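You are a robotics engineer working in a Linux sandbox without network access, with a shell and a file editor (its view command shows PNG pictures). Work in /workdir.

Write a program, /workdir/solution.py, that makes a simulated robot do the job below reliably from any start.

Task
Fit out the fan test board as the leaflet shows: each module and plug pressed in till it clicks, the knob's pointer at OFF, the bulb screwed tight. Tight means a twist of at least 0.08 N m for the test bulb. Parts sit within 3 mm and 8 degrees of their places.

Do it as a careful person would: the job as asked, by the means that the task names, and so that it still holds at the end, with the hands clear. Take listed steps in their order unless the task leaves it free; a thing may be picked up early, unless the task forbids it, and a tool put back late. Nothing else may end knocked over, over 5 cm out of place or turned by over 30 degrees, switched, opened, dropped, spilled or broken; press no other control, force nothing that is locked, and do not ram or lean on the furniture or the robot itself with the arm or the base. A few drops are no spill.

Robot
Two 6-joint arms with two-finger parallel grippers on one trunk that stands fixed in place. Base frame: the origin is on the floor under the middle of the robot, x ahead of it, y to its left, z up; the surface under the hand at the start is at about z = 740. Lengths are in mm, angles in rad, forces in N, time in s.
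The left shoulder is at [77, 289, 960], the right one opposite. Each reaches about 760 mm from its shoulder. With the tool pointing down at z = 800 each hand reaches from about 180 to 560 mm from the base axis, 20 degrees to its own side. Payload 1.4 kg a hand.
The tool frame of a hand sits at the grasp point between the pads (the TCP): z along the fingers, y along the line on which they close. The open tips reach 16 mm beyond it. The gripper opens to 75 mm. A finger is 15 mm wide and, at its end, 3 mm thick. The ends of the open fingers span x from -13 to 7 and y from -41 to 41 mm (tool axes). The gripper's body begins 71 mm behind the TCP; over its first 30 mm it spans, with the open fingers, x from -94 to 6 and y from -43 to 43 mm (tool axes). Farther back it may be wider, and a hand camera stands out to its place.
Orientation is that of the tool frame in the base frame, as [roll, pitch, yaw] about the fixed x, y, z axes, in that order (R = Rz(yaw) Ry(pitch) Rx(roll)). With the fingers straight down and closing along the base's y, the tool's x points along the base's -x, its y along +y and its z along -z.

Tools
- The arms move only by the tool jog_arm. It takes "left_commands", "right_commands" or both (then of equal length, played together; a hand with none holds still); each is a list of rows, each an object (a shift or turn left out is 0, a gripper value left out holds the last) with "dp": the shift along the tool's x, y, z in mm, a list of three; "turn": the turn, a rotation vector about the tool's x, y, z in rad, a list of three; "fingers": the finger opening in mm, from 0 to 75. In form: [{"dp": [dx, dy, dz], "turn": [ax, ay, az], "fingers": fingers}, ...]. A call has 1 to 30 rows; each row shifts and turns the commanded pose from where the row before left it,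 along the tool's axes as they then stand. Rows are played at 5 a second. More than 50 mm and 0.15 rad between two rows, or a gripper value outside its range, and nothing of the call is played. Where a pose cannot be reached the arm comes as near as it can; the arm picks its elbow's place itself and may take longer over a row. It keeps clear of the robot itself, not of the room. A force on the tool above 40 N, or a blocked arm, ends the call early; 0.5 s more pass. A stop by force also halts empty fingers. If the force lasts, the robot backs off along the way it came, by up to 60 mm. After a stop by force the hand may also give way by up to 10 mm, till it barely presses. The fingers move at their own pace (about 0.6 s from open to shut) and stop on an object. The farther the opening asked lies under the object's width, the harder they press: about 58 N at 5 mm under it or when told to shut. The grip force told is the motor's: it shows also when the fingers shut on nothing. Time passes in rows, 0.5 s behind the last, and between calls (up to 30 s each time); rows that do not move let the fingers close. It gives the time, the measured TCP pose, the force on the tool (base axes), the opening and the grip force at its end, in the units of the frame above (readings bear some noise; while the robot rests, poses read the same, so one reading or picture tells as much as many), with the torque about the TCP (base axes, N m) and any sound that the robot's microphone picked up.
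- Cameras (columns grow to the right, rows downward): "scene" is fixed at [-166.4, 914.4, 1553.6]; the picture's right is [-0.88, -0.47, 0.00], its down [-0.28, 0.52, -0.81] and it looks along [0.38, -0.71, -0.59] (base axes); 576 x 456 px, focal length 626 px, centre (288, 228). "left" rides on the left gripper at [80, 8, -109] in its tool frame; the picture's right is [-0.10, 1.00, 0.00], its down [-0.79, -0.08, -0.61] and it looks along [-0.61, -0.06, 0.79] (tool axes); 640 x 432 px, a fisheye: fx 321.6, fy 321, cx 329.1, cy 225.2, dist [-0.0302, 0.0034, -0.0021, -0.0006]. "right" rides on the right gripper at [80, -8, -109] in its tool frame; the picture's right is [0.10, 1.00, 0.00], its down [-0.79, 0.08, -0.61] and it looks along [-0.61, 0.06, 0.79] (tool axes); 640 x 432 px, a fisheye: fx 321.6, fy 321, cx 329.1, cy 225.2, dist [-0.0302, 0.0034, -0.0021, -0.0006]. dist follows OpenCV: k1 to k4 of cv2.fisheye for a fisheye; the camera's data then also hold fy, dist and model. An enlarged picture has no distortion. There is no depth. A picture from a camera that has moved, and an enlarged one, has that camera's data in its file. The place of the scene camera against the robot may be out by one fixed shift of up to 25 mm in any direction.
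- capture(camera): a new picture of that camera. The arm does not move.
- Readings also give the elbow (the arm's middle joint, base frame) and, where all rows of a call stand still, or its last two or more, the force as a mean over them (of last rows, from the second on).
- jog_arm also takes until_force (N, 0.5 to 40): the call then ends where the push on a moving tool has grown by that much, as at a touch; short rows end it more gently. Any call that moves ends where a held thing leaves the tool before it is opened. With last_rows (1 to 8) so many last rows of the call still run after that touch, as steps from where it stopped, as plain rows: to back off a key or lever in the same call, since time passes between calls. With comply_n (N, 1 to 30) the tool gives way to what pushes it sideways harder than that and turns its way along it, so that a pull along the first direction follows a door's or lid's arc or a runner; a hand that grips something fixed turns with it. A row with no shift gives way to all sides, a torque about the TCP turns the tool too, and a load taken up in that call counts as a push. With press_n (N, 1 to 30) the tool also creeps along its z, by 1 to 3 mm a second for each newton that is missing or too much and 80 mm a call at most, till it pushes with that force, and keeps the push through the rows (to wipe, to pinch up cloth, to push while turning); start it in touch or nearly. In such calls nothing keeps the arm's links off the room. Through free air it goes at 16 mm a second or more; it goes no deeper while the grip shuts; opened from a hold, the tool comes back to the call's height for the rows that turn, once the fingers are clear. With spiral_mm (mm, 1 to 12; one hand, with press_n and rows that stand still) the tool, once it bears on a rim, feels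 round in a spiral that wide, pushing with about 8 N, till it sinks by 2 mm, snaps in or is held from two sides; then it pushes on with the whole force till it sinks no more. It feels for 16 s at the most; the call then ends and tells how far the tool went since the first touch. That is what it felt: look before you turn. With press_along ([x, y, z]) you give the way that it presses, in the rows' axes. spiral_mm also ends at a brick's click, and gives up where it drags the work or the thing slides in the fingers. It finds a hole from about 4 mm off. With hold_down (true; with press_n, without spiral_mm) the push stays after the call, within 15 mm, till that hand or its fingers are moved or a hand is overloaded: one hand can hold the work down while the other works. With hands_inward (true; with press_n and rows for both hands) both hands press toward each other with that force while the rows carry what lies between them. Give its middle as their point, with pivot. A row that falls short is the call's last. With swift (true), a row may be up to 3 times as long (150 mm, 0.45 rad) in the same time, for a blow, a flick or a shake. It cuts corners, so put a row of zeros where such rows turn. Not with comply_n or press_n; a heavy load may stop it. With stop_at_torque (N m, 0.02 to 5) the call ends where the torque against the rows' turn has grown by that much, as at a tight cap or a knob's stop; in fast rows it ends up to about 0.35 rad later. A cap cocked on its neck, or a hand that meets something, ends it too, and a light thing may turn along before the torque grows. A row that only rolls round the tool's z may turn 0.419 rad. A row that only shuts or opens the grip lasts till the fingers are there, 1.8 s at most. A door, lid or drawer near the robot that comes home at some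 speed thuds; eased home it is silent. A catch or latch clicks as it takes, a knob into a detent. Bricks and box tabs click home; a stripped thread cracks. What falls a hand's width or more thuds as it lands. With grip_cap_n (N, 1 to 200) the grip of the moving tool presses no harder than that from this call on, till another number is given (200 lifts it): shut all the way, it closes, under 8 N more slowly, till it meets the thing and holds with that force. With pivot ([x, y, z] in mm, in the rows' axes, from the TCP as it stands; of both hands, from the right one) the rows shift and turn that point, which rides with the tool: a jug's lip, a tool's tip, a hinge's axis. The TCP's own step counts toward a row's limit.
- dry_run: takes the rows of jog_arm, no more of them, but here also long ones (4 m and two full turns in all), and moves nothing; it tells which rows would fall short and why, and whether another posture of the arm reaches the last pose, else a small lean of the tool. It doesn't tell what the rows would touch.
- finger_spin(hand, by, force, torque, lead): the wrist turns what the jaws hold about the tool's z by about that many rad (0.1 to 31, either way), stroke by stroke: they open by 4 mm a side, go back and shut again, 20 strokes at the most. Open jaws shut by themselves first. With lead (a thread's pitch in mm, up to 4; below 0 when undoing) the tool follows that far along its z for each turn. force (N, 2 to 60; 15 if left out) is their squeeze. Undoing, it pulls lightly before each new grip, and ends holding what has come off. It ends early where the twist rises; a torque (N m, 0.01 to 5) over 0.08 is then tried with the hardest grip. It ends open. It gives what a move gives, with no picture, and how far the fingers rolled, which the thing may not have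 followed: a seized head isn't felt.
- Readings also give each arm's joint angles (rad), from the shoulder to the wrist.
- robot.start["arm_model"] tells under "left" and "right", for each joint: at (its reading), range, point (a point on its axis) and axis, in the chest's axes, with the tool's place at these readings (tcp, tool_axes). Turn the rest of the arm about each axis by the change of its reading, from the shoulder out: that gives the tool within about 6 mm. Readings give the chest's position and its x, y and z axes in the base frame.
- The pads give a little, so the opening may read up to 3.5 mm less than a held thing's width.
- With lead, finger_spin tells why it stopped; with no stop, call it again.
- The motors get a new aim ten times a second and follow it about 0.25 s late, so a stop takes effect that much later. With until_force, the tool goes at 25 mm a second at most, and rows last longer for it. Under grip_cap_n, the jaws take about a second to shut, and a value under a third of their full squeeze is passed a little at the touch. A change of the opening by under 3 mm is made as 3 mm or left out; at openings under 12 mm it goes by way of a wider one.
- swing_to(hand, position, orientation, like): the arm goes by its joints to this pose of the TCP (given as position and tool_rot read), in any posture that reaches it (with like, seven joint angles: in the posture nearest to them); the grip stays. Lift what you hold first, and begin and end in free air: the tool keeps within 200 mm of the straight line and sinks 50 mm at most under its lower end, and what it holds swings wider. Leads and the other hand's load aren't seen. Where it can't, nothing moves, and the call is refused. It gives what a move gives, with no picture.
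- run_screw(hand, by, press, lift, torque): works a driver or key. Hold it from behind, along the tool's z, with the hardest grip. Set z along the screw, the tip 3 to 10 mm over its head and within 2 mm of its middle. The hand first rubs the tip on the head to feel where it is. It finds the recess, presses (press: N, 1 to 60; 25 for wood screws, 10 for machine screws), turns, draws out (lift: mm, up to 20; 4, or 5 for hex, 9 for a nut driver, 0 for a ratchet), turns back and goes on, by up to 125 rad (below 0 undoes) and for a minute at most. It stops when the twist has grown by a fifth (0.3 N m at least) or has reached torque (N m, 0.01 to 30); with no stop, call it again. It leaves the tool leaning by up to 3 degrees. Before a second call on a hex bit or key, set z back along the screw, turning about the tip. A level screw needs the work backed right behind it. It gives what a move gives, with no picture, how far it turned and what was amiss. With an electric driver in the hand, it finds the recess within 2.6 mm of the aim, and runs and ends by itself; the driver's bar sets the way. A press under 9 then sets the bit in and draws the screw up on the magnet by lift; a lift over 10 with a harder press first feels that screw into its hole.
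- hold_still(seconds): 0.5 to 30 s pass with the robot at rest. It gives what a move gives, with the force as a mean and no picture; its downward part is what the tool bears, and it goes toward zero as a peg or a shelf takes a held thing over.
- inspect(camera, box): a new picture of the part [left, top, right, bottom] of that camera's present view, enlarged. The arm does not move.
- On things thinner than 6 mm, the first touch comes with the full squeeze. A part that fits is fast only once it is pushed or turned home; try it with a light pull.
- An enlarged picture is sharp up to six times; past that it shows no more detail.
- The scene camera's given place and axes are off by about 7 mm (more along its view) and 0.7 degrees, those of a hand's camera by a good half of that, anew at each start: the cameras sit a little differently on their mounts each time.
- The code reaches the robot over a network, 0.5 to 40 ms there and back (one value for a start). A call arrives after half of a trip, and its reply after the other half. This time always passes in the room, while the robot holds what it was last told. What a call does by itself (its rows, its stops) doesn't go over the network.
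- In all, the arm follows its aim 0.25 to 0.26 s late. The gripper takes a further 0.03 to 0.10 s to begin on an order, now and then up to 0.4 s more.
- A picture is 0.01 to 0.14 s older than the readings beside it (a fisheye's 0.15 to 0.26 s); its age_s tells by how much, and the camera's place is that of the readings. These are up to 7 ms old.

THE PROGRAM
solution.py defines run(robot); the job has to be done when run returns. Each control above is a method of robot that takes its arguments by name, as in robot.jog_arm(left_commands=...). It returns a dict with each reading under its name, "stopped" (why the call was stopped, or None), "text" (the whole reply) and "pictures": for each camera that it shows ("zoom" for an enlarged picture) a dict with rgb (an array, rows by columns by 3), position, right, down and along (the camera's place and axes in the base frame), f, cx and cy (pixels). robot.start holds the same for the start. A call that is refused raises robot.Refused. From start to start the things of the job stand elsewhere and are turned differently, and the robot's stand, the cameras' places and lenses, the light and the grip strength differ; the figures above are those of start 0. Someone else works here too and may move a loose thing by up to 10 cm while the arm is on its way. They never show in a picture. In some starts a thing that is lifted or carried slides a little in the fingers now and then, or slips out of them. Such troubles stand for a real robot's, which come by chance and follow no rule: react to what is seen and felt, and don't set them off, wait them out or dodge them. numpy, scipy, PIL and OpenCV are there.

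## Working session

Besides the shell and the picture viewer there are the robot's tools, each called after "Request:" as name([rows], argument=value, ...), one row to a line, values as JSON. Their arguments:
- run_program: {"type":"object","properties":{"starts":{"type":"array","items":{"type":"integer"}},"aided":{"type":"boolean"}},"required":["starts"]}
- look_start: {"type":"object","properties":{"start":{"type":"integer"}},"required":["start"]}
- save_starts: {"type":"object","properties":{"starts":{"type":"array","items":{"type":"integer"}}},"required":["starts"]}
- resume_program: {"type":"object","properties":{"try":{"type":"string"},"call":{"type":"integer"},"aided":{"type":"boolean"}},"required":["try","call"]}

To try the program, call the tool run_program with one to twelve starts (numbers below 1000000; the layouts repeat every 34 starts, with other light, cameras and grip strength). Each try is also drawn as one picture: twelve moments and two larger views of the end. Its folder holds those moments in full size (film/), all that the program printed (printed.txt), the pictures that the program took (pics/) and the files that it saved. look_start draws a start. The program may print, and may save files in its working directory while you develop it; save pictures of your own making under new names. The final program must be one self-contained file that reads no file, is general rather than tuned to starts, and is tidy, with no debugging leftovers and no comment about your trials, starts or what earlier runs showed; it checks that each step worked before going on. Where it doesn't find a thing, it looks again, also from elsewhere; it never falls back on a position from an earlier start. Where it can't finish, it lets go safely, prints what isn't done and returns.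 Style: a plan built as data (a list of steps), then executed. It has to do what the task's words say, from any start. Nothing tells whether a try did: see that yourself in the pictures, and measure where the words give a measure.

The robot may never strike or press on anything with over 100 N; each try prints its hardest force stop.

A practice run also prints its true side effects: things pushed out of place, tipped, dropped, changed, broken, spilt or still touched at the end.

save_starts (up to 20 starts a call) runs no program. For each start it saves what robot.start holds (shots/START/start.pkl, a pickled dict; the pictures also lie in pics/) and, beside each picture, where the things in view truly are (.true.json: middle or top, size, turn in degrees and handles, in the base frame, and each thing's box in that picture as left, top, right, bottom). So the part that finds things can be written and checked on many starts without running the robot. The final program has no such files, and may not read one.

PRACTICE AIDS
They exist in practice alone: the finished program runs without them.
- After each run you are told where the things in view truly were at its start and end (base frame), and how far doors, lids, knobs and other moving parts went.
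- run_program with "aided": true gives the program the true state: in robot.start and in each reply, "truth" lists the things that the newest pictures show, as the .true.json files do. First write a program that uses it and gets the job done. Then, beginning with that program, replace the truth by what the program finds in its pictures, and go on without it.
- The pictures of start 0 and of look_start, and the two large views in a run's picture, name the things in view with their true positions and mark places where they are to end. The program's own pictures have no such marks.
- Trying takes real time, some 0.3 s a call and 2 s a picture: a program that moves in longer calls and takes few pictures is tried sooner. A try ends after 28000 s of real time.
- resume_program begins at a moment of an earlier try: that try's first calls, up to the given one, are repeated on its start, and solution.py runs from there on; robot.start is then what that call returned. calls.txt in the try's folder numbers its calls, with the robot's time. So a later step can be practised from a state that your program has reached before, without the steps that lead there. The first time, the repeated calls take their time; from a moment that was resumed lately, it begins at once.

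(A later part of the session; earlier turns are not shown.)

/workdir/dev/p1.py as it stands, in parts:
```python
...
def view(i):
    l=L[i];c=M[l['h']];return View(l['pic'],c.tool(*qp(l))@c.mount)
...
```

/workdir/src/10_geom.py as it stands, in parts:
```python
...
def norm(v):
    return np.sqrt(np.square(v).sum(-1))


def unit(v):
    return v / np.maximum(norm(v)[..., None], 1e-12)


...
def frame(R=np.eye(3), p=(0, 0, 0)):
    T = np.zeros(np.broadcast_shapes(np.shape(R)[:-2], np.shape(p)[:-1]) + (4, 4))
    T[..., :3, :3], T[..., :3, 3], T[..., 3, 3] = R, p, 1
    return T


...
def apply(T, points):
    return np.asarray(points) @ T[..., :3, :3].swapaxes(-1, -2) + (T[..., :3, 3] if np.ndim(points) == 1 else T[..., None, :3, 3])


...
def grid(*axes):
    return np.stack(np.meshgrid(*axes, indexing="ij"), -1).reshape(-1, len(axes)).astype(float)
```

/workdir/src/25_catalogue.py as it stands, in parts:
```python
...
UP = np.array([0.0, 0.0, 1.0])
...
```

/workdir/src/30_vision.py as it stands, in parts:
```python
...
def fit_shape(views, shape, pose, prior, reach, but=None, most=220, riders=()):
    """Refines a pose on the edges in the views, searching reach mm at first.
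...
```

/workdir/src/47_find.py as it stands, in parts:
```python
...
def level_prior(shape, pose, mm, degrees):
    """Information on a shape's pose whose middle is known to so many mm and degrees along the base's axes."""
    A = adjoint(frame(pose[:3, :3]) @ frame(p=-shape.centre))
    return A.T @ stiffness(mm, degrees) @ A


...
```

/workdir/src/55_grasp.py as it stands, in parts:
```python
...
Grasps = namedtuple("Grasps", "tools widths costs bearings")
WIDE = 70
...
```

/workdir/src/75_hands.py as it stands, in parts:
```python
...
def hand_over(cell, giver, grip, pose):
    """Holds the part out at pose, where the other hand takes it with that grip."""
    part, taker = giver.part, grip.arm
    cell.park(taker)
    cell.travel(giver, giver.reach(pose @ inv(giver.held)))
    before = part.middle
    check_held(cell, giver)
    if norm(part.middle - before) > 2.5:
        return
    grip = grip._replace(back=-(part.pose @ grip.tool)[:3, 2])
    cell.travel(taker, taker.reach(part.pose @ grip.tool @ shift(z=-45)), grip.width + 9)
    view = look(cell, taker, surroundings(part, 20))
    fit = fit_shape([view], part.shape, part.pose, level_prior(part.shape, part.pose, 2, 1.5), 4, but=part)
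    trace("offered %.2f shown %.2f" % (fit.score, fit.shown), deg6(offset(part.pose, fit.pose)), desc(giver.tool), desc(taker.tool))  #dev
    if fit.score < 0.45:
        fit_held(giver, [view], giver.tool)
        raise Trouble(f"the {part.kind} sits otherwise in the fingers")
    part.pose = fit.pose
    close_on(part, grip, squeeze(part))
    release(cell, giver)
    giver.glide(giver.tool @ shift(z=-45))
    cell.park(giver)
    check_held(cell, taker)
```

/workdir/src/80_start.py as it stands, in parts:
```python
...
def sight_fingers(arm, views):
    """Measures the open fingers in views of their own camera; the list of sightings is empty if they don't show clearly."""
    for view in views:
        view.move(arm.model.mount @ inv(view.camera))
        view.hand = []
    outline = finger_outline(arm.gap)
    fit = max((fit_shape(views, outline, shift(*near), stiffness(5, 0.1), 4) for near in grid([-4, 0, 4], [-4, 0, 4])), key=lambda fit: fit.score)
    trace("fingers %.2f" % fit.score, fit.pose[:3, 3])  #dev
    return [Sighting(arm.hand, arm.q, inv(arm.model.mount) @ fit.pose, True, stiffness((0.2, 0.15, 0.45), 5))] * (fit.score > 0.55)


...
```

```bash
cd /workdir && grep -h "offered" runs/03[25]_*/trace.txt | awk '{print $3,$5,$6,$7,$8,$9,$10,$11}' | sort -n | head -30; grep -h "offered" runs/03[25]_*/trace.txt | wc -l; cat dev/s7.py; python3 -m dev.s7 035
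```

```text
0.12 0.51 [-0.2 -0.4 -0. -0.1 -0.2 0.
0.13 0.51 [ 0.7 -0.2 -0.7 -0.3 -0.3
0.13 0.53 [-1. -0.1 0.4 -0.2 -0.4 -0.2]
0.15 0.55 [0.3 1.7 0.4 0.1 0.2 0.1]
0.17 0.53 [-0. 0.1 -0.5 -0.1 0.1 -0.1]
0.19 0.53 [-0.1 0.5 -0.2 0. 0.6 0.5]
0.33 0.84 [-0.8 2.2 1.3 -0.6 -0.7 0.
0.35 0.82 [-4. 0.4 0.7 -0.3 -1. 0.7]
0.36 0.83 [-1.1 1. 0.8 -0.7 -1.1 0.9]
0.38 0.78 [-1.5 1.7 0.2 -0.2 -1.1 1.2]
0.64 0.86 [-0.8 0.7 0.4 -0.6 0. -0.1]
0.67 0.80 [-1.6 0.2 0.8 0.3 -0.7 -0.5]
0.68 0.78 [-1.4 1.6 0. -0.2 0.1 -0.5]
0.68 0.80 [-0.7 2.5 1.3 0.2 -0.1 0.
0.68 0.81 [ 1.1 1.4 1.1 0.1 0.1
0.68 0.83 [ 2.1 5.3 1.6 0.2 -0.2
0.68 0.90 [-0.8 -0.2 0.3 -0.2 0. -0.5]
0.69 0.85 [-0.2 1.9 1.3 0.2 -0.2 -0.
0.70 0.79 [-0.3 1.3 2.1 0.1 -0. 0.1]
0.70 0.80 [ 0.6 0.2 1.6 -0.2 -0.1
0.70 0.82 [-1.6 1.6 -0.1 -0. 0. -0.6]
0.70 0.89 [-1.3 0.6 1. -0.3 -0. -0.1]
0.71 0.67 [ 0.2 -0. -0.7 0.5 0.3
0.71 0.79 [ 0.8 1.5 2.8 -0.1 -0.2
0.71 0.80 [-0.5 0.3 0.9 -0.1 -0.6 0.4]
0.71 0.81 [-1.5 0.4 1.2 -0.6 -0.4 0.2]
0.71 0.82 [-0.8 0.9 1. -0.3 -0.2 0.2]
0.72 0.82 [-0.4 2. 0.1 -1. -0.4 -0.6]
0.72 0.83 [ 1.6 -2.4 1.3 0.4 -0.7
0.73 0.80 [ 0.1 1.6 -0.5 -0.2 0.1
65
import sys,re,glob,numpy as np
for f in sorted(glob.glob('/workdir/runs/%s_start*/trace.txt'%sys.argv[1])):
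    step='';prev='';out=[]
    for l in open(f):
        if '=====' in l: step=l.split('===== ')[1].strip()
        m=re.search(r'held ([\d.]+) shown ([\d.]+) \[(.*)\]',l)
        if m:
            x=np.array(m[3].split(),float);first='at grip' in prev
            if (np.linalg.norm(x[:3])>(5 if first else 2.5) or (np.linalg.norm(x[3:])>(12 if first else 5) and step not in('capacitor','knob','bulb'))) or float(m[1])<.52: out.append('   %s %s %s'%(step,'1st' if first else '',re.sub(' +',' ',l.strip())))
        elif 'HEARD' in l or '!!!' in l and 'cpu' not in l and 'All parts' not in l and 'no way to take' not in l and 'go there' not in l or 'missed' in l: out.append('   %s %s'%(step,re.sub(' +',' ',l.strip())[:110]))
        if not re.search('reg |vantage',l): prev=l
    print(f.split('/')[-2]);print('\n'.join(out))
035_start20
   capacitor socket 253 missed [ 4.8 5.2 2. 0.8 -0.6 0.2]
   fuse carrier 1085 missed [0.2 0.4 0.4 0.2 0.3 0.2]
   fuse carrier 1097 missed [ 0.4 -0.2 0.4 0. 0.4 0.1]
   knob 1159 missed [-1.3 -0.6 -0.5 -0.2 0.6 -0.1]
035_start21
   two-pin socket 320 missed [-0.5 0. -1. -0.8 0.9 -0.2]
   two-pin socket 328 missed [-0.3 0.2 -1.1 -0.6 1.2 -0.2]
   bulb 757 HEARD pop
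   bulb 971 !!! bulb: the fingers can't get round the bulb
   fuse carrier 1047 !!! fuse carrier: no clear way
035_start22
   bulb holder  186 held 0.67 shown 0.86 [ 2. 0.1 3.6 0.1 -0.2 0.3] SLID
   capacitor socket 226 !!! capacitor socket: the fingers can't get round the capacitor socket
   two-pin socket 338 missed [-0.7 -0.4 -1.3 0.6 0.3 0.3]
   two-pin socket 350 missed [-0. -0.4 -2.5 -0.3 2.8 -0. ]
   three-pin socket 454 missed [ 0.1 -0.4 -1.9 0.1 -0.3 -0.2]
   three-pin socket 464 missed [ 0. -0.4 -1.4 0. -0.2 -0.2]
   fuse carrier 1192 !!! fuse carrier: no clear way
   capacitor  1359 held 0.52 shown 0.83 [-4.3 0.6 6.2 3.1 -7.1 0.6]
   capacitor  1366 held 0.66 shown 0.81 [ 2.2 -0.2 -2.8 -103.3 6.2 -45.4]
   capacitor  1413 held 0.48 shown 0.84 [ 4.9 -1.5 2.4 -8.4 -0.2 -3.7] SLID
   capacitor 1413 !!! capacitor: the capacitor sits otherwise in the fingers
   capacitor  1424 held 0.72 shown 0.88 [-4.9 1.4 -2.4 2.9 0.3 2.5] SLID
   capacitor  1433 held 0.65 shown 0.85 [ 8.2 -0.7 3.4 -1.5 -0.8 -1.3] SLID
   capacitor 1433 !!! capacitor: the capacitor sits otherwise in the fingers
   capacitor  1444 held 0.72 shown 0.87 [-8.2 0.6 -3.2 2.8 1. 1.6] SLID
   capacitor  1453 held 0.59 shown 0.85 [ 6.6 -1.4 2.6 -4.9 -0.7 -2.4] SLID
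   capacitor 1453 !!! capacitor: the capacitor sits otherwise in the fingers
   capacitor 1472 !!! capacitor: the right arm was stopped: stopped in row 4 (right hand): the held thing left the tool; th
   capacitor  1718 held 0.56 shown 0.80 [ 6.7 -1. 1.7 2.4 -0.8 -1.2] SLID
   capacitor 1718 !!! capacitor: the capacitor sits otherwise in the fingers
   capacitor  1729 held 0.74 shown 0.86 [-6.7 1. -1.6 -2.4 0.9 1.5] SLID
   capacitor 1771 !!! capacitor: the capacitor isn't where it was
035_start23
   two-pin socket 313 missed [-3. -2. -0.1 -0.6 0.5 0.1]
   rocker switch 560 missed [-0.6 -0.4 -1.7 -0. 0.4 -0.1]
   rocker switch 569 missed [-1. -0.4 -1.5 -0.2 0.8 -0. ]
   rocker switch 661 !!! rocker switch: the fingers can't get round the rocker switch
   bulb 980 !!! bulb: the fingers can't get round the bulb
   bulb 1103 !!! bulb: the fingers can't get round the bulb
   capacitor 1319 !!! capacitor: the right arm was stopped: stopped in row 6 (right hand): the held thing left the tool; th
   capacitor 1435 missed [-3.2 1.8 0. 0.7 0.8 0.5]
   capacitor 1st 1491 held 0.60 shown 0.82 [-6.8 0.3 2.9 -4.3 23.7 3.6]
   capacitor  1496 held 0.77 shown 0.91 [-2.2 -0.3 -4.6 2.4 19.1 -5.6] SLID
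   three-pin plug 1699 missed [-0. -0.1 -1.1 0.5 0.9 0.3]
   three-pin plug 1714 missed [ 0.3 -0.1 -1.5 0.6 0.7 0.3]
   three-pin plug 1731 missed [-0.2 -0.2 -1.2 0.3 0.2 -0.2]
035_start24
   bulb 913 HEARD pop
   fuse carrier 1030 missed [ 0.4 -0.2 1.9 -0.8 0.1 0. ]
   fuse carrier 1043 missed [ 0.5 0.1 2. -0.5 0.4 -0.2]
   neon tester 1356 missed [-0. -0. -0.1 -0.4 -0.1 -0.1]
035_start25
   two-pin socket 284 !!! two-pin socket: the two-pin socket isn't where it was
   pilot lamp 557 missed [-0.4 -0.7 -1.2 -0.7 0.1 -0. ]
   bulb 1035 !!! bulb: the fingers can't get round the bulb
   bulb 1065 HEARD pop
   fuse carrier 1170 missed [ 1. -0.5 1.8 -0.4 -0.6 0.1]
   fuse carrier 1185 missed [ 1.2 -0.2 2. 0. 0.8 0.1]
035_start26
   bulb holder 392 !!! bulb holder: the fingers missed the rocker switch
   bulb holder 544 !!! bulb holder: the fingers can't get round the bulb holder
   capacitor socket 637 !!! capacitor socket: the left arm was stopped: stopped in row 8 (left hand): the held thing left the tool
   three-pin socket 789 missed [-2.8 -1.1 -0.3 -0.4 1.4 -0.3]
   rocker switch 1036 missed [ 2.6 -2.3 0.4 -0.4 -0.1 -0.2]
   rocker switch 1054 missed [-0.6 -1. -0.9 -0.9 -0.1 -0. ]
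   bulb 1493 HEARD pop
   bulb 1519 HEARD pop
   capacitor 1768 !!! capacitor: the right arm was stopped: stopped in row 7 (right hand): the held thing left the tool; th
   neon tester 1886 missed [-0.5 0.2 -0.5 -0.1 0.6 0.1]
035_start27
   rocker switch 596 missed [-1.2 -0.8 -0.6 0.2 0.7 0. ]
   fuse carrier 1144 missed [-0.1 -1.1 0.2 -0.2 0.7 -0.2]
   capacitor 1311 !!! capacitor: the fingers can't get round the capacitor
035_start28
   capacitor socket 306 missed [ 0.3 3.5 -1.1 2. -0. -0.1]
   fuse base 471 !!! fuse base: the fingers can't get round the fuse base
   fuse base 506 missed [-0.6 -0.4 -1.5 0.9 0.3 -0.3]
   capacitor 1292 missed [-0. -0. -1.3 0.4 0. -1.2]
   capacitor 1307 missed [-1.4 0.9 0. 0.3 0.3 0.8]
   capacitor 1333 missed [-0. -0.1 -1.3 0. 0.2 -1.1]
035_start29
   bulb holder 183 !!! bulb holder: the bulb holder isn't where it was
   rocker switch 553 missed [-0.3 1.3 -1.1 1.7 0.2 -0. ]
   rocker switch 563 missed [-0.5 1.4 -1. 1.7 0.3 -0. ]
   rocker switch 631 missed [-0.8 -0.9 -1. -0.6 -0. 0.1]
   bulb 742 missed [-0.2 -0.8 -0.5 -0.5 0.1 -0.2]
   neon tester 1391 missed [-0. -0.5 -0.1 0.1 1. 0. ]
   neon tester 1404 missed [ 0. -0. -0.1 -0. 0.7 0.2]
```

```bash
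cd /workdir && cat src/55_grasp.py src/77_fit.py
```

```text
# ---------------------------------------------------------------- ways to hold a part

Grasps = namedtuple("Grasps", "tools widths costs bearings")
WIDE = 70
CAP_HOLDS = [(23.6, 5), (25.0, 5), (26.4, 5), (10, 4)]

# For each kind: the (height, finger depth) pairs at which it may be held, the firmest first, and the y of its side faces.
HOLDS = {"bulb holder": ([(37, 7), (37, 5), (21.5, 3)], 0), "bulb": ([(50.5, 8), (50.5, 5), (26, 6)], 0),
         "fuse carrier": ([(24, 6), (24, 2.5)], 0), "knob": ([(11.5, 7), (12, 4)], 0),
         "capacitor": ([(43, 6), (43, 3.5), (33, 5), (21, 5)], 0), "neon tester": ([(28, 7), (28, 3.5)], 0),
         "three-pin plug": ([(29, 7), (29, 4)], -6)}


@cache
def grasps(kind):
    """Tool poses in the part's frame, ordered by the bearing of the fingers' line, with widths and costs."""
    shape, (holds, side_y) = SHAPES[kind], HOLDS.get(kind, (CAP_HOLDS, 0))
    count = 24 if kind in ROUND or kind == "bulb holder" else 4
    bearing, tilt, choice = grid(np.arange(count) * 2 * np.pi / count, np.radians(np.arange(-172.5, 181, 7.5)), range(len(holds))).T
    height, depth = np.array(holds)[choice.astype(int)].T
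    across = rz(bearing)[..., 1]
    line = np.arange(-45, 45.1, 0.5)
    centres = np.c_[np.zeros_like(height), side_y * across[:, 0] ** 2, height]
    lines = {tuple(key) for key in np.c_[centres, across]}
    spans = {key: line[shape.distance(key[:3] + np.outer(line, key[3:])) < 0.05][[0, -1]] for key in lines}
    low, high = np.array([spans[tuple(key)] for key in np.c_[centres, across]]).T
    tools = pointing(centres + across * (low + high)[:, None] / 2, bearing, tilt) @ shift(z=depth - 16)
    free = clearance(*hand_balls(tools, high - low + 5, 1), [Thing(kind, np.eye(4))], 3) > 0
    useful = (abs(tilt) < 1.2) | (np.round(np.degrees(tilt) / 7.5) % 2 == 0)
    widths = np.where(free & useful & (high - low < 74.5), high - low, np.inf)
    return Grasps(tools, widths, 0.12 * choice + 0.5 * (depth < 4) + 1.5 * (widths > WIDE), count)


def steady(part):
    """Poses over the origin in which a part may be set down for a new grip."""
    poses = np.array(rests(part.kind))
    upright = (poses[:, 2, 2] > 0.99) & (part.kind not in ("fuse carrier", "capacitor"))
    sideways = (abs(poses[:, 2, 2]) < 0.6) & (part.pose[2, 2] < 0.9 or not upright.any())
    if part.kind in ROUND:
        poses[sideways] = poses[sideways] @ frame(rz(heading(poses[sideways, 2, :2]) - heading(part.pose[2, :2])))
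    return poses[upright | sideways]


# ---------------------------------------------------------------- pressing in and screwing

TIGHT = 1.5 * 0.08


def press(arm, pose, aim, force):
    """Leans on the held part, which is at pose, straight down with force N; then eases off, or the robot would take the arm for blocked."""
    q = arm.reach(pose @ inv(aim))
    rest, full = arm.holding(q), arm.pushing(q, force, aim[:3, 3])
    arm.send([(arm.command + full) / 2, full, full, full, rest + (full - rest) * 0.1 / max(abs(full - rest).max(), 0.1)])


def land(arm, rim, aim):
    """Lets the held part down by the shoulder alone, which keeps it on its line, and tells whether it went in.

    The bulb finds its own way, and is held lightly, or its thread would lever the holder loose.
    """
    if arm.part.kind == "bulb":
        arm.grip(arm.gap - 14, 5)
        arm.follow(arm.reach(between(arm.tool, shift(z=-7.5) @ rim @ inv(aim), np.linspace(0, 1, 8))), 8, force=1)
        trace("eased", deg6(offset(rim, arm.tool @ aim)))  #dev
        if (rim - arm.tool @ aim)[2, 3] > 4:
            return True
        arm.grip(arm.gap - 14, squeeze(arm.part))
    else:
        arm.nudge(np.eye(6)[1] * ((arm.tool @ aim - rim)[2, 3] + 2.5) / -arm.slopes(aim[:3, 3])[2, 1])
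    for force in (7, 13):
        press(arm, shift(z=-1) @ arm.tool @ aim, aim, force)
        trace("leaned", deg6(offset(rim, arm.tool @ aim)))  #dev
        if (rim - arm.tool @ aim)[2, 3] > 2.5:
            return True
    return False


def enter(cell, arm, seat):
    """Lines the held part up over its seat and starts it in."""
    part, watching, misses = arm.part, False, 0
    loose = np.array([1, 1, 1, 1, 1, 1 if LOOKS[part.kind][1] else 0.15])
    for _ in range(20):
        goals, costs = seatings(cell, arm, seat)
        if np.isinf(costs).all():
            return
        rim = shift(z=seat.depth) @ goals[np.argmin(costs + 0.4 * norm(turn_of(goals[:, :3, :3] @ part.pose[:3, :3].T)))]
        off = offset(part.pose, rim) * loose
        if norm(off[:2]) > 15 or norm(off[3:]) > 0.2:
            cell.park(cell.other(arm))
            cell.travel(arm, arm.reach(shift(z=20) @ rim @ inv(arm.held)))
            watching = False
        if not watching and (part.kind == "capacitor" or misses > 1):
            watching = watch(cell, arm)
        aim = sight(cell, arm, watching)
        if in_seat(part, seat):
            arm.held = aim
            return
        sweep = arm.slopes(aim[:3, 3])[:3, 1]
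        low = shift(*(4 * sweep / sweep[2])) @ rim
        off = offset(part.pose, low) * loose
        trace("seen", deg6(-off))  #dev
        if norm(off[:2]) > 15 or norm(off[3:]) > 0.2:
            continue
        if norm(off[:2]) > 5 or norm(off[3:]) > 0.08:
            arm.glide(shift(z=max(-off[2], 3)) @ low @ inv(aim), 40)
        far = norm(off[:3]) > 4 or norm(off[3:]) > 0.05
        if far:
            arm.glide(low @ inv(aim), 40)
        before = arm.tool @ aim
        worst = arm.settle(low, aim, (0.35, 0.35, 2.2), (1.5, 1.5, 0.7 / loose[5]), 4, sweep[:2] / sweep[2])
        trace("settled %.1f" % worst, deg6(offset(low, arm.tool @ aim)))  #dev
        if far or norm(offset(before, arm.tool @ aim)[:2]) > 1.5 or worst > 1.7:
            continue
        if land(arm, rim, aim):
            arm.held = aim
            part.pose = arm.tool @ aim
            return
        misses += 1
        arm.send([arm.holding(arm.q)])
        sight(cell, arm, watching)  #dev
        trace("missed", deg6(offset(rim, part.pose)))  #dev
        arm.glide(shift(z=6) @ arm.tool, 35)
        if misses == 6:
            break
    raise Trouble(f"the {part.kind} won't enter")


def grip_seated(cell, part, seat, grip, force):
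    """Grips a part that stands in its seat; gives how high that is, and the seat's pose as the arm reads it."""
    arm = grip.arm
    if np.isinf(grip.cost):
        raise Trouble(f"no grip on the {part.kind} in its seat")
    if norm(offset(arm.tool, seat.pose @ grip.tool) * [1, 1, 0.5, 100, 100, 100]) > 20:
        cell.park(cell.other(arm))
        hover(cell, Thing(part.kind, shift(z=(part.pose - seat.pose)[2, 3]) @ seat.pose), grip)
    height, reading = measure_seated(cell, arm, part, seat)
    heart = apply(grip.tool, [0, 0, 10])[2] * UP
    part.pose = reading @ frame(p=apply(part.pose, heart) - apply(seat.pose, heart)) @ seat.pose
    close_on(part, grip, force)
    return height, reading @ seat.pose


def press_home(cell, part, seat):
    """Presses a part that is in its seat till it clicks, and lets go. Where the click or the depth is amiss, the camera has to decide."""
    for attempt in range(3):
        arm = cell.holder(part)
        if not arm:
            prospects = Prospects(cell, part, seat)
            grip = prospects.grip(prospects.seated + prospects.costs + np.where(prospects.widths < WIDE, 0, 5))
            arm = grip.arm
            grip_seated(cell, part, seat, grip, 200)
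        goal, aim = nearest_twin(part, seat), arm.held
        arm.glide(goal @ inv(aim), 35)
        for force in (13, 20, 25, 29, 33):
            if cell.clicks < cell.due:
                with suppress(Trouble):
                    press(arm, goal, aim, force)
                trace("F", force, deg6(offset(goal, arm.tool @ aim)), cell.clicks - cell.due, arm.reply["stopped"] or "")  #dev
                if force == 20 and cell.clicks < cell.due and (part.pose - goal)[2, 3] > seat.depth - 4.5:
                    arm.send([arm.holding(arm.q)])
                    arm.glide(shift(z=12) @ arm.tool, 35)
                    raise Trouble(f"the {part.kind} is caught on the rim")
        height = (part.pose - goal)[2, 3]
        arm.send([arm.holding(arm.reach(shift(z=height * (height > 3.2)) @ goal @ inv(aim)))] * 2)
        clicked, height = cell.clicks >= cell.due, (part.pose - goal)[2, 3]
        home = clicked and height < 3.2
        if not home:
            with suppress(Trouble):
                height = measure_seated(cell, arm, part, seat)[0]
            home = height < (2 if clicked else 0.8 * attempt if attempt else -np.inf)
        release(cell, arm)
        cell.park(cell.other(arm))
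        withdraw(arm)
        if home:
            cell.due = cell.clicks
            return
        trace("!!! not home", clicked, height)  #dev
        cell.due = max(cell.due, cell.clicks + 1)
    raise Trouble(f"the {part.kind} hasn't clicked home, and stands {height:.1f} mm high")


def stroke(cell, arm, part, axis, force, bite=80):
    """Turns the gripped bulb clockwise about the upright line through axis, so many degrees at a go, till the room ends or the bulb holds back.

    Lets go; gives the way back, and the twist that the wrist's lag shows.
    """
    path = frame(p=axis) @ frame(rz(np.radians(np.arange(0, -81, -5)))) @ frame(p=-axis) @ arm.tool
    free = np.isfinite(grip_costs(cell.around(part), arm, path, arm.gap + 8, 1, 2))
    path, done, off = (shift(z=-0.04 * np.arange(len(path))) @ path)[:np.r_[free, False].argmin()], 0, np.zeros(6)
    arm.part = None
    while done < len(path) - 1 and off[5] * JOINT_SPRING[5] < TIGHT and norm(off[:2]) < 3.5:
        arm.follow(arm.reach(path[done:done + bite // 5 + 1]), 75, force=force)
        done = min(done + bite // 5, len(path) - 1)
        off = offset(path[done], arm.tool)
        trace("stroke", 5 * done, deg6(off), cell.clicks - cell.due)  #dev
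    arm.grip(arm.gap + 15)
    return path[done::-1], off[5] * JOINT_SPRING[5]


def screw_tight(cell, part, seat):
    """Turns the bulb that is in its holder till it goes no deeper and has twice borne a tight twist.

    The grip is light, so that the fingers slip before the holder comes loose, and grows only if they slip too soon.
    """
    arm, heights, turned, force, borne = cell.holder(part), [], [0], 6, 0
    if arm:
        cell.park(cell.other(arm))
        stroke(cell, arm, part, seat.pose[:3, 3], 5)
        withdraw(arm)
    grip = Prospects(cell, part, seat).screwing_grip()
    arm, grip = grip.arm, grip._replace(tool=grip.tool @ shift(x=3.5))
    for _ in range(40):
        height, place = grip_seated(cell, part, seat, grip, force)
        heights.append(height)
        stalled = max(turned[-1] - angle for before, angle in zip(heights, turned) if before - height < 0.15 + 0.002 * (turned[-1] - angle))
        if height < 2 and stalled > 35 and (borne >= 2 or force > 15):
            release(cell, arm)
            return withdraw(arm)
        lean = (place - part.pose)[:3, 3] * [1, 1, 0]
        if norm(lean) > 0.8:
            arm.settle(frame(p=lean) @ arm.tool, mm=(0.5, 0.5, 3), degrees=(2.5, 2.5, 4), tries=4)
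        back, torque = stroke(cell, arm, part, place[:3, 3], 5 if height > 5 else 1, 80 if height > 2.4 else 20)
        borne += height < 2 and torque >= TIGHT
        force = min(force + 2 * (stalled > 35 and torque < TIGHT), 16)
        turned.append(turned[-1] + 5 * len(back) - 5)
        if len(back) > 1:
            arm.follow(arm.reach(back), 140)
    raise Trouble("the bulb doesn't come tight")
```

```bash
cd /workdir && cat src/47_find.py
```

```text
# ---------------------------------------------------------------- finding parts in pictures

def level_prior(shape, pose, mm, degrees):
    """Information on a shape's pose whose middle is known to so many mm and degrees along the base's axes."""
    A = adjoint(frame(pose[:3, :3]) @ frame(p=-shape.centre))
    return A.T @ stiffness(mm, degrees) @ A


def lying_prior(kind, pose, mm, degrees):
    """The same for a part, which may also have rolled if it is round."""
    return np.linalg.inv(np.linalg.inv(level_prior(SHAPES[kind], pose, mm, degrees)) + np.diag([0] * 5 + [0.03 * (kind in ROUND)]))


def ridges(view, k):
    """How much of an edge lies near each pixel of a level, for eight directions, with a border of 64 pixels."""
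    if k not in view.maps:
        gx, gy = (cv2.Sobel(view.level(k), cv2.CV_32F, *axes, scale=1 / 8) for axes in ((1, 0), (0, 1)))
        a, b = (gx * gx - gy * gy).sum(2), 2 * (gx * gy).sum(2)
        power = np.hypot(a, b) + 1e-6
        sharp = power / (power + (0.022 * (view.level(k)[..., 0] + 14)) ** 2) * np.sqrt(power / cv2.dilate(power, np.ones((5, 5))))
        maps = []
        for angle in np.arange(8) * np.pi / 4:
            ridge = cv2.dilate(sharp * np.maximum((a * math.cos(angle) + b * math.sin(angle)) / power, 0) ** 2, np.ones((3, 3)))
            maps.append(np.pad(cv2.GaussianBlur(ridge, (0, 0), 0.8) - 0.5 * cv2.blur(ridge, (19, 19)), 64))
        view.maps[k] = np.float16(maps)
    return view.maps[k]


def tints(view):
    """Hue and brightness against the table near by, at half the size."""
    if "tints" not in view.maps:
        rgb = cv2.pyrDown(view.rgb.astype(np.float32)) / view.white + 1
        bright = rgb.mean(2, keepdims=True)
        wood = np.exp(-np.square((rgb / bright - TABLE_HUE) / 0.05).sum(2, keepdims=True)) + 1e-4
        coarse = cv2.GaussianBlur(cv2.resize(np.dstack([bright * wood, wood]), (40, 40), interpolation=cv2.INTER_AREA), (0, 0), 5)
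        light = cv2.resize(coarse[..., 0] / coarse[..., 1], rgb.shape[1::-1])
        view.maps["tints"] = np.float32(np.dstack([rgb / bright, np.log(bright[..., 0] / light)]))
    return view.maps["tints"]


@cache
def core(shape):
    """Points well inside a shape."""
    points = grid(*np.linspace(shape.low, shape.high, 11).T)
    points = points[shape.distance(points) < -3.5]
    return points[np.linspace(0, len(points) - 1, 40).astype(int)]


def colour_match(view, kind, pose):
    """From 0 to 1, how well the picture has the kind's colour where the part would be."""
    uv = np.clip(view.pixels(apply(pose, core(SHAPES[kind]))), 0, view.size - 1).astype(int) // 2
    seen, colour = tints(view)[uv[:, 1], uv[:, 0]], np.array(LOOKS[kind][0])
    hue = colour[:3] - 1
    share = np.clip((seen[:, :3] - 1) @ hue / (hue @ hue), 0.65, 1.4)
    astray = norm(seen[:, :3] - 1 - share[:, None] * hue) / (0.055 + 0.13 * norm(hue))
    lighter = seen[:, 3] - math.log(colour[3])
    dark = np.where(lighter > 0, lighter / (0.22 if colour[3] > 0.85 else 0.4), lighter / (0.3 if colour[3] > 0.85 else 0.9))
    return np.sort(np.exp(-0.5 * (astray ** 2 + dark ** 2)))[16:].mean()


@cache
def outline(shape, direction):
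    """A few edge samples that show from a direction."""
    index = shape.seen_from(shape.centre + 350 * unit(np.array(direction, float)))[0]
    total = np.cumsum(shape.weights[index])
    return index[np.searchsorted(total, (np.arange(64) + 0.5) / 64 * total[-1])]


def slide(view, shape, poses, reach):
    """Shifts each pose, level and by up to reach mm, to where its edges lie best; gives the scores and the poses."""
    middles = apply(poses, shape.centre)
    scale = view.f / norm(middles[0] - view.eye)
    k = int(np.clip(round(math.log2(scale / 0.85)), 0, 3))
    index = np.array([outline(shape, tuple(d)) for d in np.rint(4 * unit(apply(inv(poses), view.eye) - shape.centre)).tolist()])
    uv, ahead = (view.pixels(apply(poses, shape.points[index] + s * shape.tangents[index])) / 2 ** k for s in (0, 1))
    maps = ridges(view, k)
    height, width = maps.shape[1:]
    span = min(int(reach * scale / 2 ** k), 30)
    offsets = grid(*[np.arange(-span, span + 1, 2)] * 2).astype(int)
    cells = np.clip(np.rint(uv) + 64, 31, [width - 32, height - 32]).astype(int)
    slants = (np.rint(heading(ahead - uv) / (np.pi / 8)).astype(int) + 4) % 8
    scores = maps.take(((slants * height + cells[..., 1]) * width + cells[..., 0])[..., None] + offsets @ [1, width]).mean(1, dtype=np.float32)
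    moved = view.ground(view.pixels(middles) + offsets[scores.argmax(1)] * 2 ** k, middles[:, 2:])
    return scores.max(1), frame(p=moved - middles) @ poses


def guesses(view, kind, lies, uv, floor):
    """For each way in which a part may lie, how well it explains what shows round a pixel, the kind and the pose."""
    found, shape = [], SHAPES[kind]
    for rest in lies:
        upright = abs(rest[2, 2]) > 0.99
        count = 1 if upright and not LOOKS[kind][1] else 26 // (LOOKS[kind][1] if upright else 1)
        place = view.ground(uv, floor + apply(rest, shape.centre)[2]) * [1, 1, 0] + floor * UP
        scores, poses = slide(view, shape, frame(rz(np.arange(count) * np.pi / 13), place) @ rest, 0.8 * shape.radius + 3)
        pose = poses[scores.argmax()]
        found.append((scores.max() * (0.25 + colour_match(view, kind, pose)), kind, pose))
    return found


def credit(view, kind, fit):
    """From 0 to 1, how far a fit is to be believed."""
    return fit.score * (0.35 + 0.65 * colour_match(view, kind, fit.pose)) * min(1, fit.shown + 0.35) * (SHAPES[kind].radius / 30) ** 0.15


def recognise(view, kinds, uv, floor=TABLE, usual=True):
    """The credit, kind and fit of the part that shows round a pixel, lying in a usual way or in any."""
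    ranked, best = [], (0, None, None)
    for kind in kinds:
        found = guesses(view, kind, rests(kind)[:1 + (kind in ("bulb", "capacitor", "fuse carrier")) if usual else None], uv, floor)
        if not usual and max(guess[0] for guess in found) > 0.24:
            found = guesses(view, kind, rests(kind, True), uv, floor)
        ranked += found
    ranked.sort(key=lambda guess: -guess[0])
    for rank, kind, pose in ranked[:4 if usual else 9]:
        if rank > max(0.2 if usual else 0.27, 0.62 * ranked[0][0]):
            prior = lying_prior(kind, pose, (5, 5, 1.5 if usual else 8), (4, 4, 12) if usual else 12)
            fit = fit_shape([view], SHAPES[kind], pose, prior, 4.5, most=120)
            best = max(best, (credit(view, kind, fit), kind, fit), key=lambda entry: entry[0])
    return best


def best_turn(views, kind, pose, prior, but=None, margin=0.0):
    """The best fit among the turns of a part about its own axis that look nearly alike; another turn has to win by margin."""
    count = {"knob": 12, "capacitor": 6, "bulb": 1}.get(kind, 2 if LOOKS[kind][1] == 1 else 1)
    turns = frame(rz(np.arange(count) * 2 * np.pi / max(LOOKS[kind][1], 1) / count))
    fits = [fit_shape(views, SHAPES[kind], pose @ T, adjoint(T).T @ prior @ adjoint(T), 2.5, but=but) for T in turns]
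    return max(fits, key=lambda fit: fit.score + margin * (fit is fits[0]))


def best_lie(view, kind, pose, reach, but=None):
    """The fit of a part that lies about at pose: flat on the table, unless it clearly doesn't, and neither sunk into it nor afloat."""
    def merit(fit, bonus):
        corners = apply(fit.pose, shape.corners)
        height = corners[:, 2].min() - TABLE
        gap = min(height, clearance(corners, 0, [thing for thing, _ in view.covers]))
        return fit.score + bonus - 0.06 * max(-3 - height, gap - 3, 0)

    shape, options = SHAPES[kind], [(pose, (4, 4, 3), (4, 4, 10), 0)]
    for rest in rests(kind):
        up = max(likenesses(kind) @ rest[2, :3] @ pose[:3, :3].T, key=lambda up: up[2])
        if up[2] > 0.82:
            R = turn(unit(np.cross(up, UP)) * math.acos(min(up[2], 1))) @ pose[:3, :3]
            place = view.ground(view.pixels(apply(pose, shape.centre)), TABLE + apply(rest, shape.centre)[2])
            flat = stood(shape, R, [*place[:2], TABLE])
            options += [(flat, (5, 5, 1.2), (0.6, 0.6, 10), 0.15), (flat, (5, 5, 0.1), (0.3, 0.3, 10), 0.11)]
    fits = [fit_shape([view], shape, start, lying_prior(kind, start, mm, degrees), reach, but=but) for start, mm, degrees, _ in options]
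    fit, (_, mm, degrees, _) = max(zip(fits, options), key=lambda pair: merit(pair[0], pair[1][3]))
    return best_turn([view], kind, fit.pose, lying_prior(kind, fit.pose, mm, degrees), but)


def second_look(views, first, kind, fit):
    """The credit and the pose of a part, fitted in the view first, in the views that show it best from another side."""
    shape, again = SHAPES[kind], []
    middle = apply(fit.pose, shape.centre)
    ray = unit(middle - first.eye)
    worth = np.array([view.edges(shape, fit.pose, 40)[1] * min(norm(np.cross(ray, unit(middle - view.eye))), 0.25) for view in views])
    prior = np.linalg.inv(np.linalg.inv(fit.information + stiffness(8, 8)) + np.linalg.inv(level_prior(shape, fit.pose, 1.5, 1.5)))
    for k in np.argsort(-worth)[:min(2, (worth > 0.12).sum())]:
        fits = [fit_shape([views[k]], shape, frame(p=depth * ray) @ fit.pose, prior, 4, most=120) for depth in (-7, 0, 7)]
        again += [(credit(views[k], kind, other), other.pose) for other in fits]
    return max(again, key=lambda entry: entry[0], default=(credit(first, kind, fit) - 0.1, fit.pose))


def paint(mask, view, shape, pose):
    corners = apply(pose, shape.corners)
    if len(corners) <= 8:
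        corners = np.linspace(corners[:, None], corners, 12).reshape(-1, 3)
    corners = corners[apply(inv(view.camera), corners)[:, 2] > 15]
    if len(corners) > 2:
        cv2.fillConvexPoly(mask, cv2.convexHull(np.int32(view.pixels(corners) / 2)), 1)


def spots(view, explained):
    """Pixels round which there are edges that none of the explained things account for."""
    mask = np.zeros(view.level(1).shape[:2], np.uint8)
    for thing in explained:
        paint(mask, view, thing.shape, thing.pose)
    edges = np.maximum(np.float32(ridges(view, 1)[:, 64:-64, 64:-64]).max(0) - 0.3, 0) * (1 - cv2.dilate(mask, np.ones((7, 7))))
    size = view.f / (view.eye[2] - TABLE) / 2
    density = cv2.GaussianBlur(edges, (0, 0), 11 * size)
    peaks = (density == cv2.dilate(density, np.ones((int(16 * size) | 1,) * 2))) & (density > 0.025)
    return np.argwhere(peaks)[:, ::-1] * 2.0


def seeds(views, board, explained):
    """Views with pixels round which a part may show; those that are seen most squarely come first."""
    found = []
    for view in views:
        for uv in spots(view, [t for t, _ in view.hand] + explained):
            place = view.ground(uv, TABLE + 15)
            if on_table(board, place, 10):
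                found.append((unit(view.eye - place)[2] * min(1, np.minimum(uv, view.size - uv).min() / 70), view, uv))
    return [seed[1:] for seed in sorted(found, key=lambda seed: -seed[0])]


def find_parts(views, wanted, board, known, usual, least, ghosts=()):
    """Looks in the views for the wanted kinds, among all that the known things don't account for. Ghosts are places that have misled before."""
    def judge(view, uv):
        aboard = not usual and BOARD_BOX.distance(apply(inv(board), view.ground(uv[None], PLATE)))[0] < 25
        floors = [TABLE, PLATE - 8, PLATE + 8] if aboard else [TABLE]
        merit, kind, fit = max((recognise(view, sorted(set(wanted)), uv, floor, usual) for floor in floors), key=lambda entry: entry[0])
        if merit < 0.42:
            return 0, None
        support, pose = (merit, fit.pose) if usual and merit > 0.62 else second_look(views, view, kind, fit)
        fit = best_lie(view, kind, pose, 3)
        part = Thing(kind, fit.pose)
        hollow = [*RACKS, "beam"] + ["board"] * int(part.middle[2] > PLATE - 4)
        free = clearance(apply(part.pose, core(part.shape)), 0, [t for t in known + found if t.kind not in hollow]) > -3
        borne = on_table(board, part.middle, -3) and clearance(apply(part.pose, part.shape.corners), 0, known + found) < 9
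        merit = (credit(view, kind, fit) + support) / 2 - 0.06 * sum(norm(part.middle - ghost) < 20 for ghost in ghosts)
        trace("  seen", kind, "%.2f %.2f" % (merit, support), part.middle.round(), fit.pose[2, 2].round(2), free, borne) if 0.45 < merit < 0.62 or merit > 0.45 and not (free and borne) else 0  #dev
        return merit * free * borne, part

    found, wanted, results = [], list(wanted), {}
    solid = [t for t in known if t.kind not in ("table", "wall", "beam")]
    for view in views:
        view.covers = [(t, -1.0) for t in solid]
    places = seeds(views, board, [t for t in solid if t.kind not in RACKS and (usual or t.kind != "board")])
    for enough in np.arange(0.62, least - 0.001, -0.04):
        for n, (view, uv) in enumerate(places):
            if wanted and unhidden(view.ground(uv[None], TABLE), view.eye, [(t, 3) for t in found])[0]:
                if n not in results or results[n][0] > enough or results[n][1] and results[n][1].kind not in wanted:
                    results[n] = judge(view, uv)
                if results[n][0] > enough:
                    found.append(results[n][1])
                    wanted.remove(found[-1].kind)
                    for other in views:
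                        other.covers.append((found[-1], 0.5))
    return found


def find_racks(views, board):
    """The two racks to the right of the board."""
    racks = []
    for kind, (place, shape) in RACKS.items():
        guess = board @ shift(*place, TABLE - PLATE)
        fits = []
        for view in sorted(views, key=lambda view: -view.edges(shape, guess, 40)[1] - unit(view.eye - guess[:3, 3])[2])[:3]:
            scores, poses = slide(view, shape, guess @ frame(rz(np.radians(np.arange(-9, 10, 1.5)))), 30)
            pose = poses[scores.argmax()]
            fits.append(fit_shape([view], shape, pose, stiffness((5, 5, 0.7), (0.5, 0.5, 3)), 4))
        fit = max(fits, key=lambda fit: fit.score * fit.shown)
        racks.append(Thing(kind, fit.pose, shape) if fit.score > 0.45 else Thing(kind, guess, shape, 15))
    return racks
```

```bash
cd /workdir && cat > dev/_e.py <<'E'
from dev.ed import *
sub('src/80_start.py','for near in grid([-4, 0, 4], [-4, 0, 4])), key=lambda fit: fit.score)','for near in grid(*[[-6, -2, 2, 6]] * 2)), key=lambda fit: fit.score)')
sub('src/75_hands.py','''    fit = fit_shape([view], part.shape, part.pose, level_prior(part.shape, part.pose, 2, 1.5), 4, but=part)
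''','''    starts = frame(p=grid([-5, 0, 5], [-5, 0, 5]) @ view.camera[:3, :2].T) @ part.pose
    fit = max((fit_shape([view], part.shape, start, level_prior(part.shape, start, 2, 1.5), 4, but=part) for start in starts),
              key=lambda fit: fit.score - 0.012 * norm((fit.pose - part.pose)[:3, 3]))
''')
sub('src/55_grasp.py','''    return Grasps(tools, widths, 0.12 * choice + 0.5 * (depth < 4) + 1.5 * (widths > WIDE), count)
''','''    pointer_hidden = (kind == "knob") * np.maximum(0.4 - unit(apply(tools, [80, 0, -109]) - shape.high * UP)[:, 2], 0)
    return Grasps(tools, widths, 0.12 * choice + 0.5 * (depth < 4) + 1.5 * (widths > WIDE) + 5 * pointer_hidden, count)
''')
E
python3 -m dev._e && ./build.sh dev/t_log.py dev/t_go.py && cat dev/t_go.py && grep -n "costs" src/65_plan.py | head -20
```

```text
_perform=perform
def perform(cell,step):
    try: _perform(cell,step)
    except Exception as e:
        import traceback
        print('FAILED',step.kind,repr(e) if isinstance(e,Trouble) else traceback.format_exc())
        for arm in cell.arms:
            if arm.part:
                try: lay_aside(cell,arm)
                except Trouble: raise e
7:def slant_costs(tools):
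11:def grip_costs(things, arm, tools, widths, depth=0, slack=0.0):
13:    costs = np.full(tools.shape[:-2], np.inf)
21:        gaps = np.minimum(np.broadcast_to(widths, costs.shape)[where] + (4 if depth else 8), 78)
26:        cost = (slant_costs(tools[where]) + 0.6 * np.exp(-left[chunk] / 0.15).sum(1) + 1.5 * np.exp(-sideways / 2.5)
28:        costs[where] = np.where((fingers + slack > 1.5) & (body + slack > 3), cost, np.inf)
29:    return costs
47:    """The held part's poses in its seat, and what each costs in the grip that it is in."""
49:    return goals, grip_costs(cell.around(arm.part), arm, goals @ inv(arm.held), arm.gap, seat.depth, 2.5)
67:    costs, joints = 0.004 * poses[:, 2, 3], []
70:        costs = costs + np.exp(-spare(*joints[-1]) / 0.25).sum(1) + 0.3 * (poses @ tool)[:, 2, 2]
71:    for k in np.argsort(costs)[:min(60, np.isfinite(costs).sum())]:
81:    """What it costs to get a part into its seat from each way of holding it: at once, by the other hand, or by way of the table."""
85:        self.tools, self.widths, self.costs, bearings = grasps(part.kind)
86:        self.seated = np.array([grip_costs(self.things, arm, seat.pose @ self.tools, self.widths, seat.depth) for arm in cell.arms])
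96:        costs = (self.seated + 3 * self.costs).reshape(2, 24, -1)
97:        strokes = [np.max([np.roll(costs, k, 1) for k in range(rows)], 0) + 0.6 * (6 - rows) for rows in (3, 4, 5, 6)]
103:        costs = np.where(self.widths < WIDE, self.ends[self.cell.arms.index(taker)] + self.costs, np.inf)
104:        best = np.argsort(costs)[:min(40, np.isfinite(costs).sum())]
105:        return [Grip(costs[g] + HAND_OVER, taker, self.tools[g], self.widths[g], None, None) for g in best]
```

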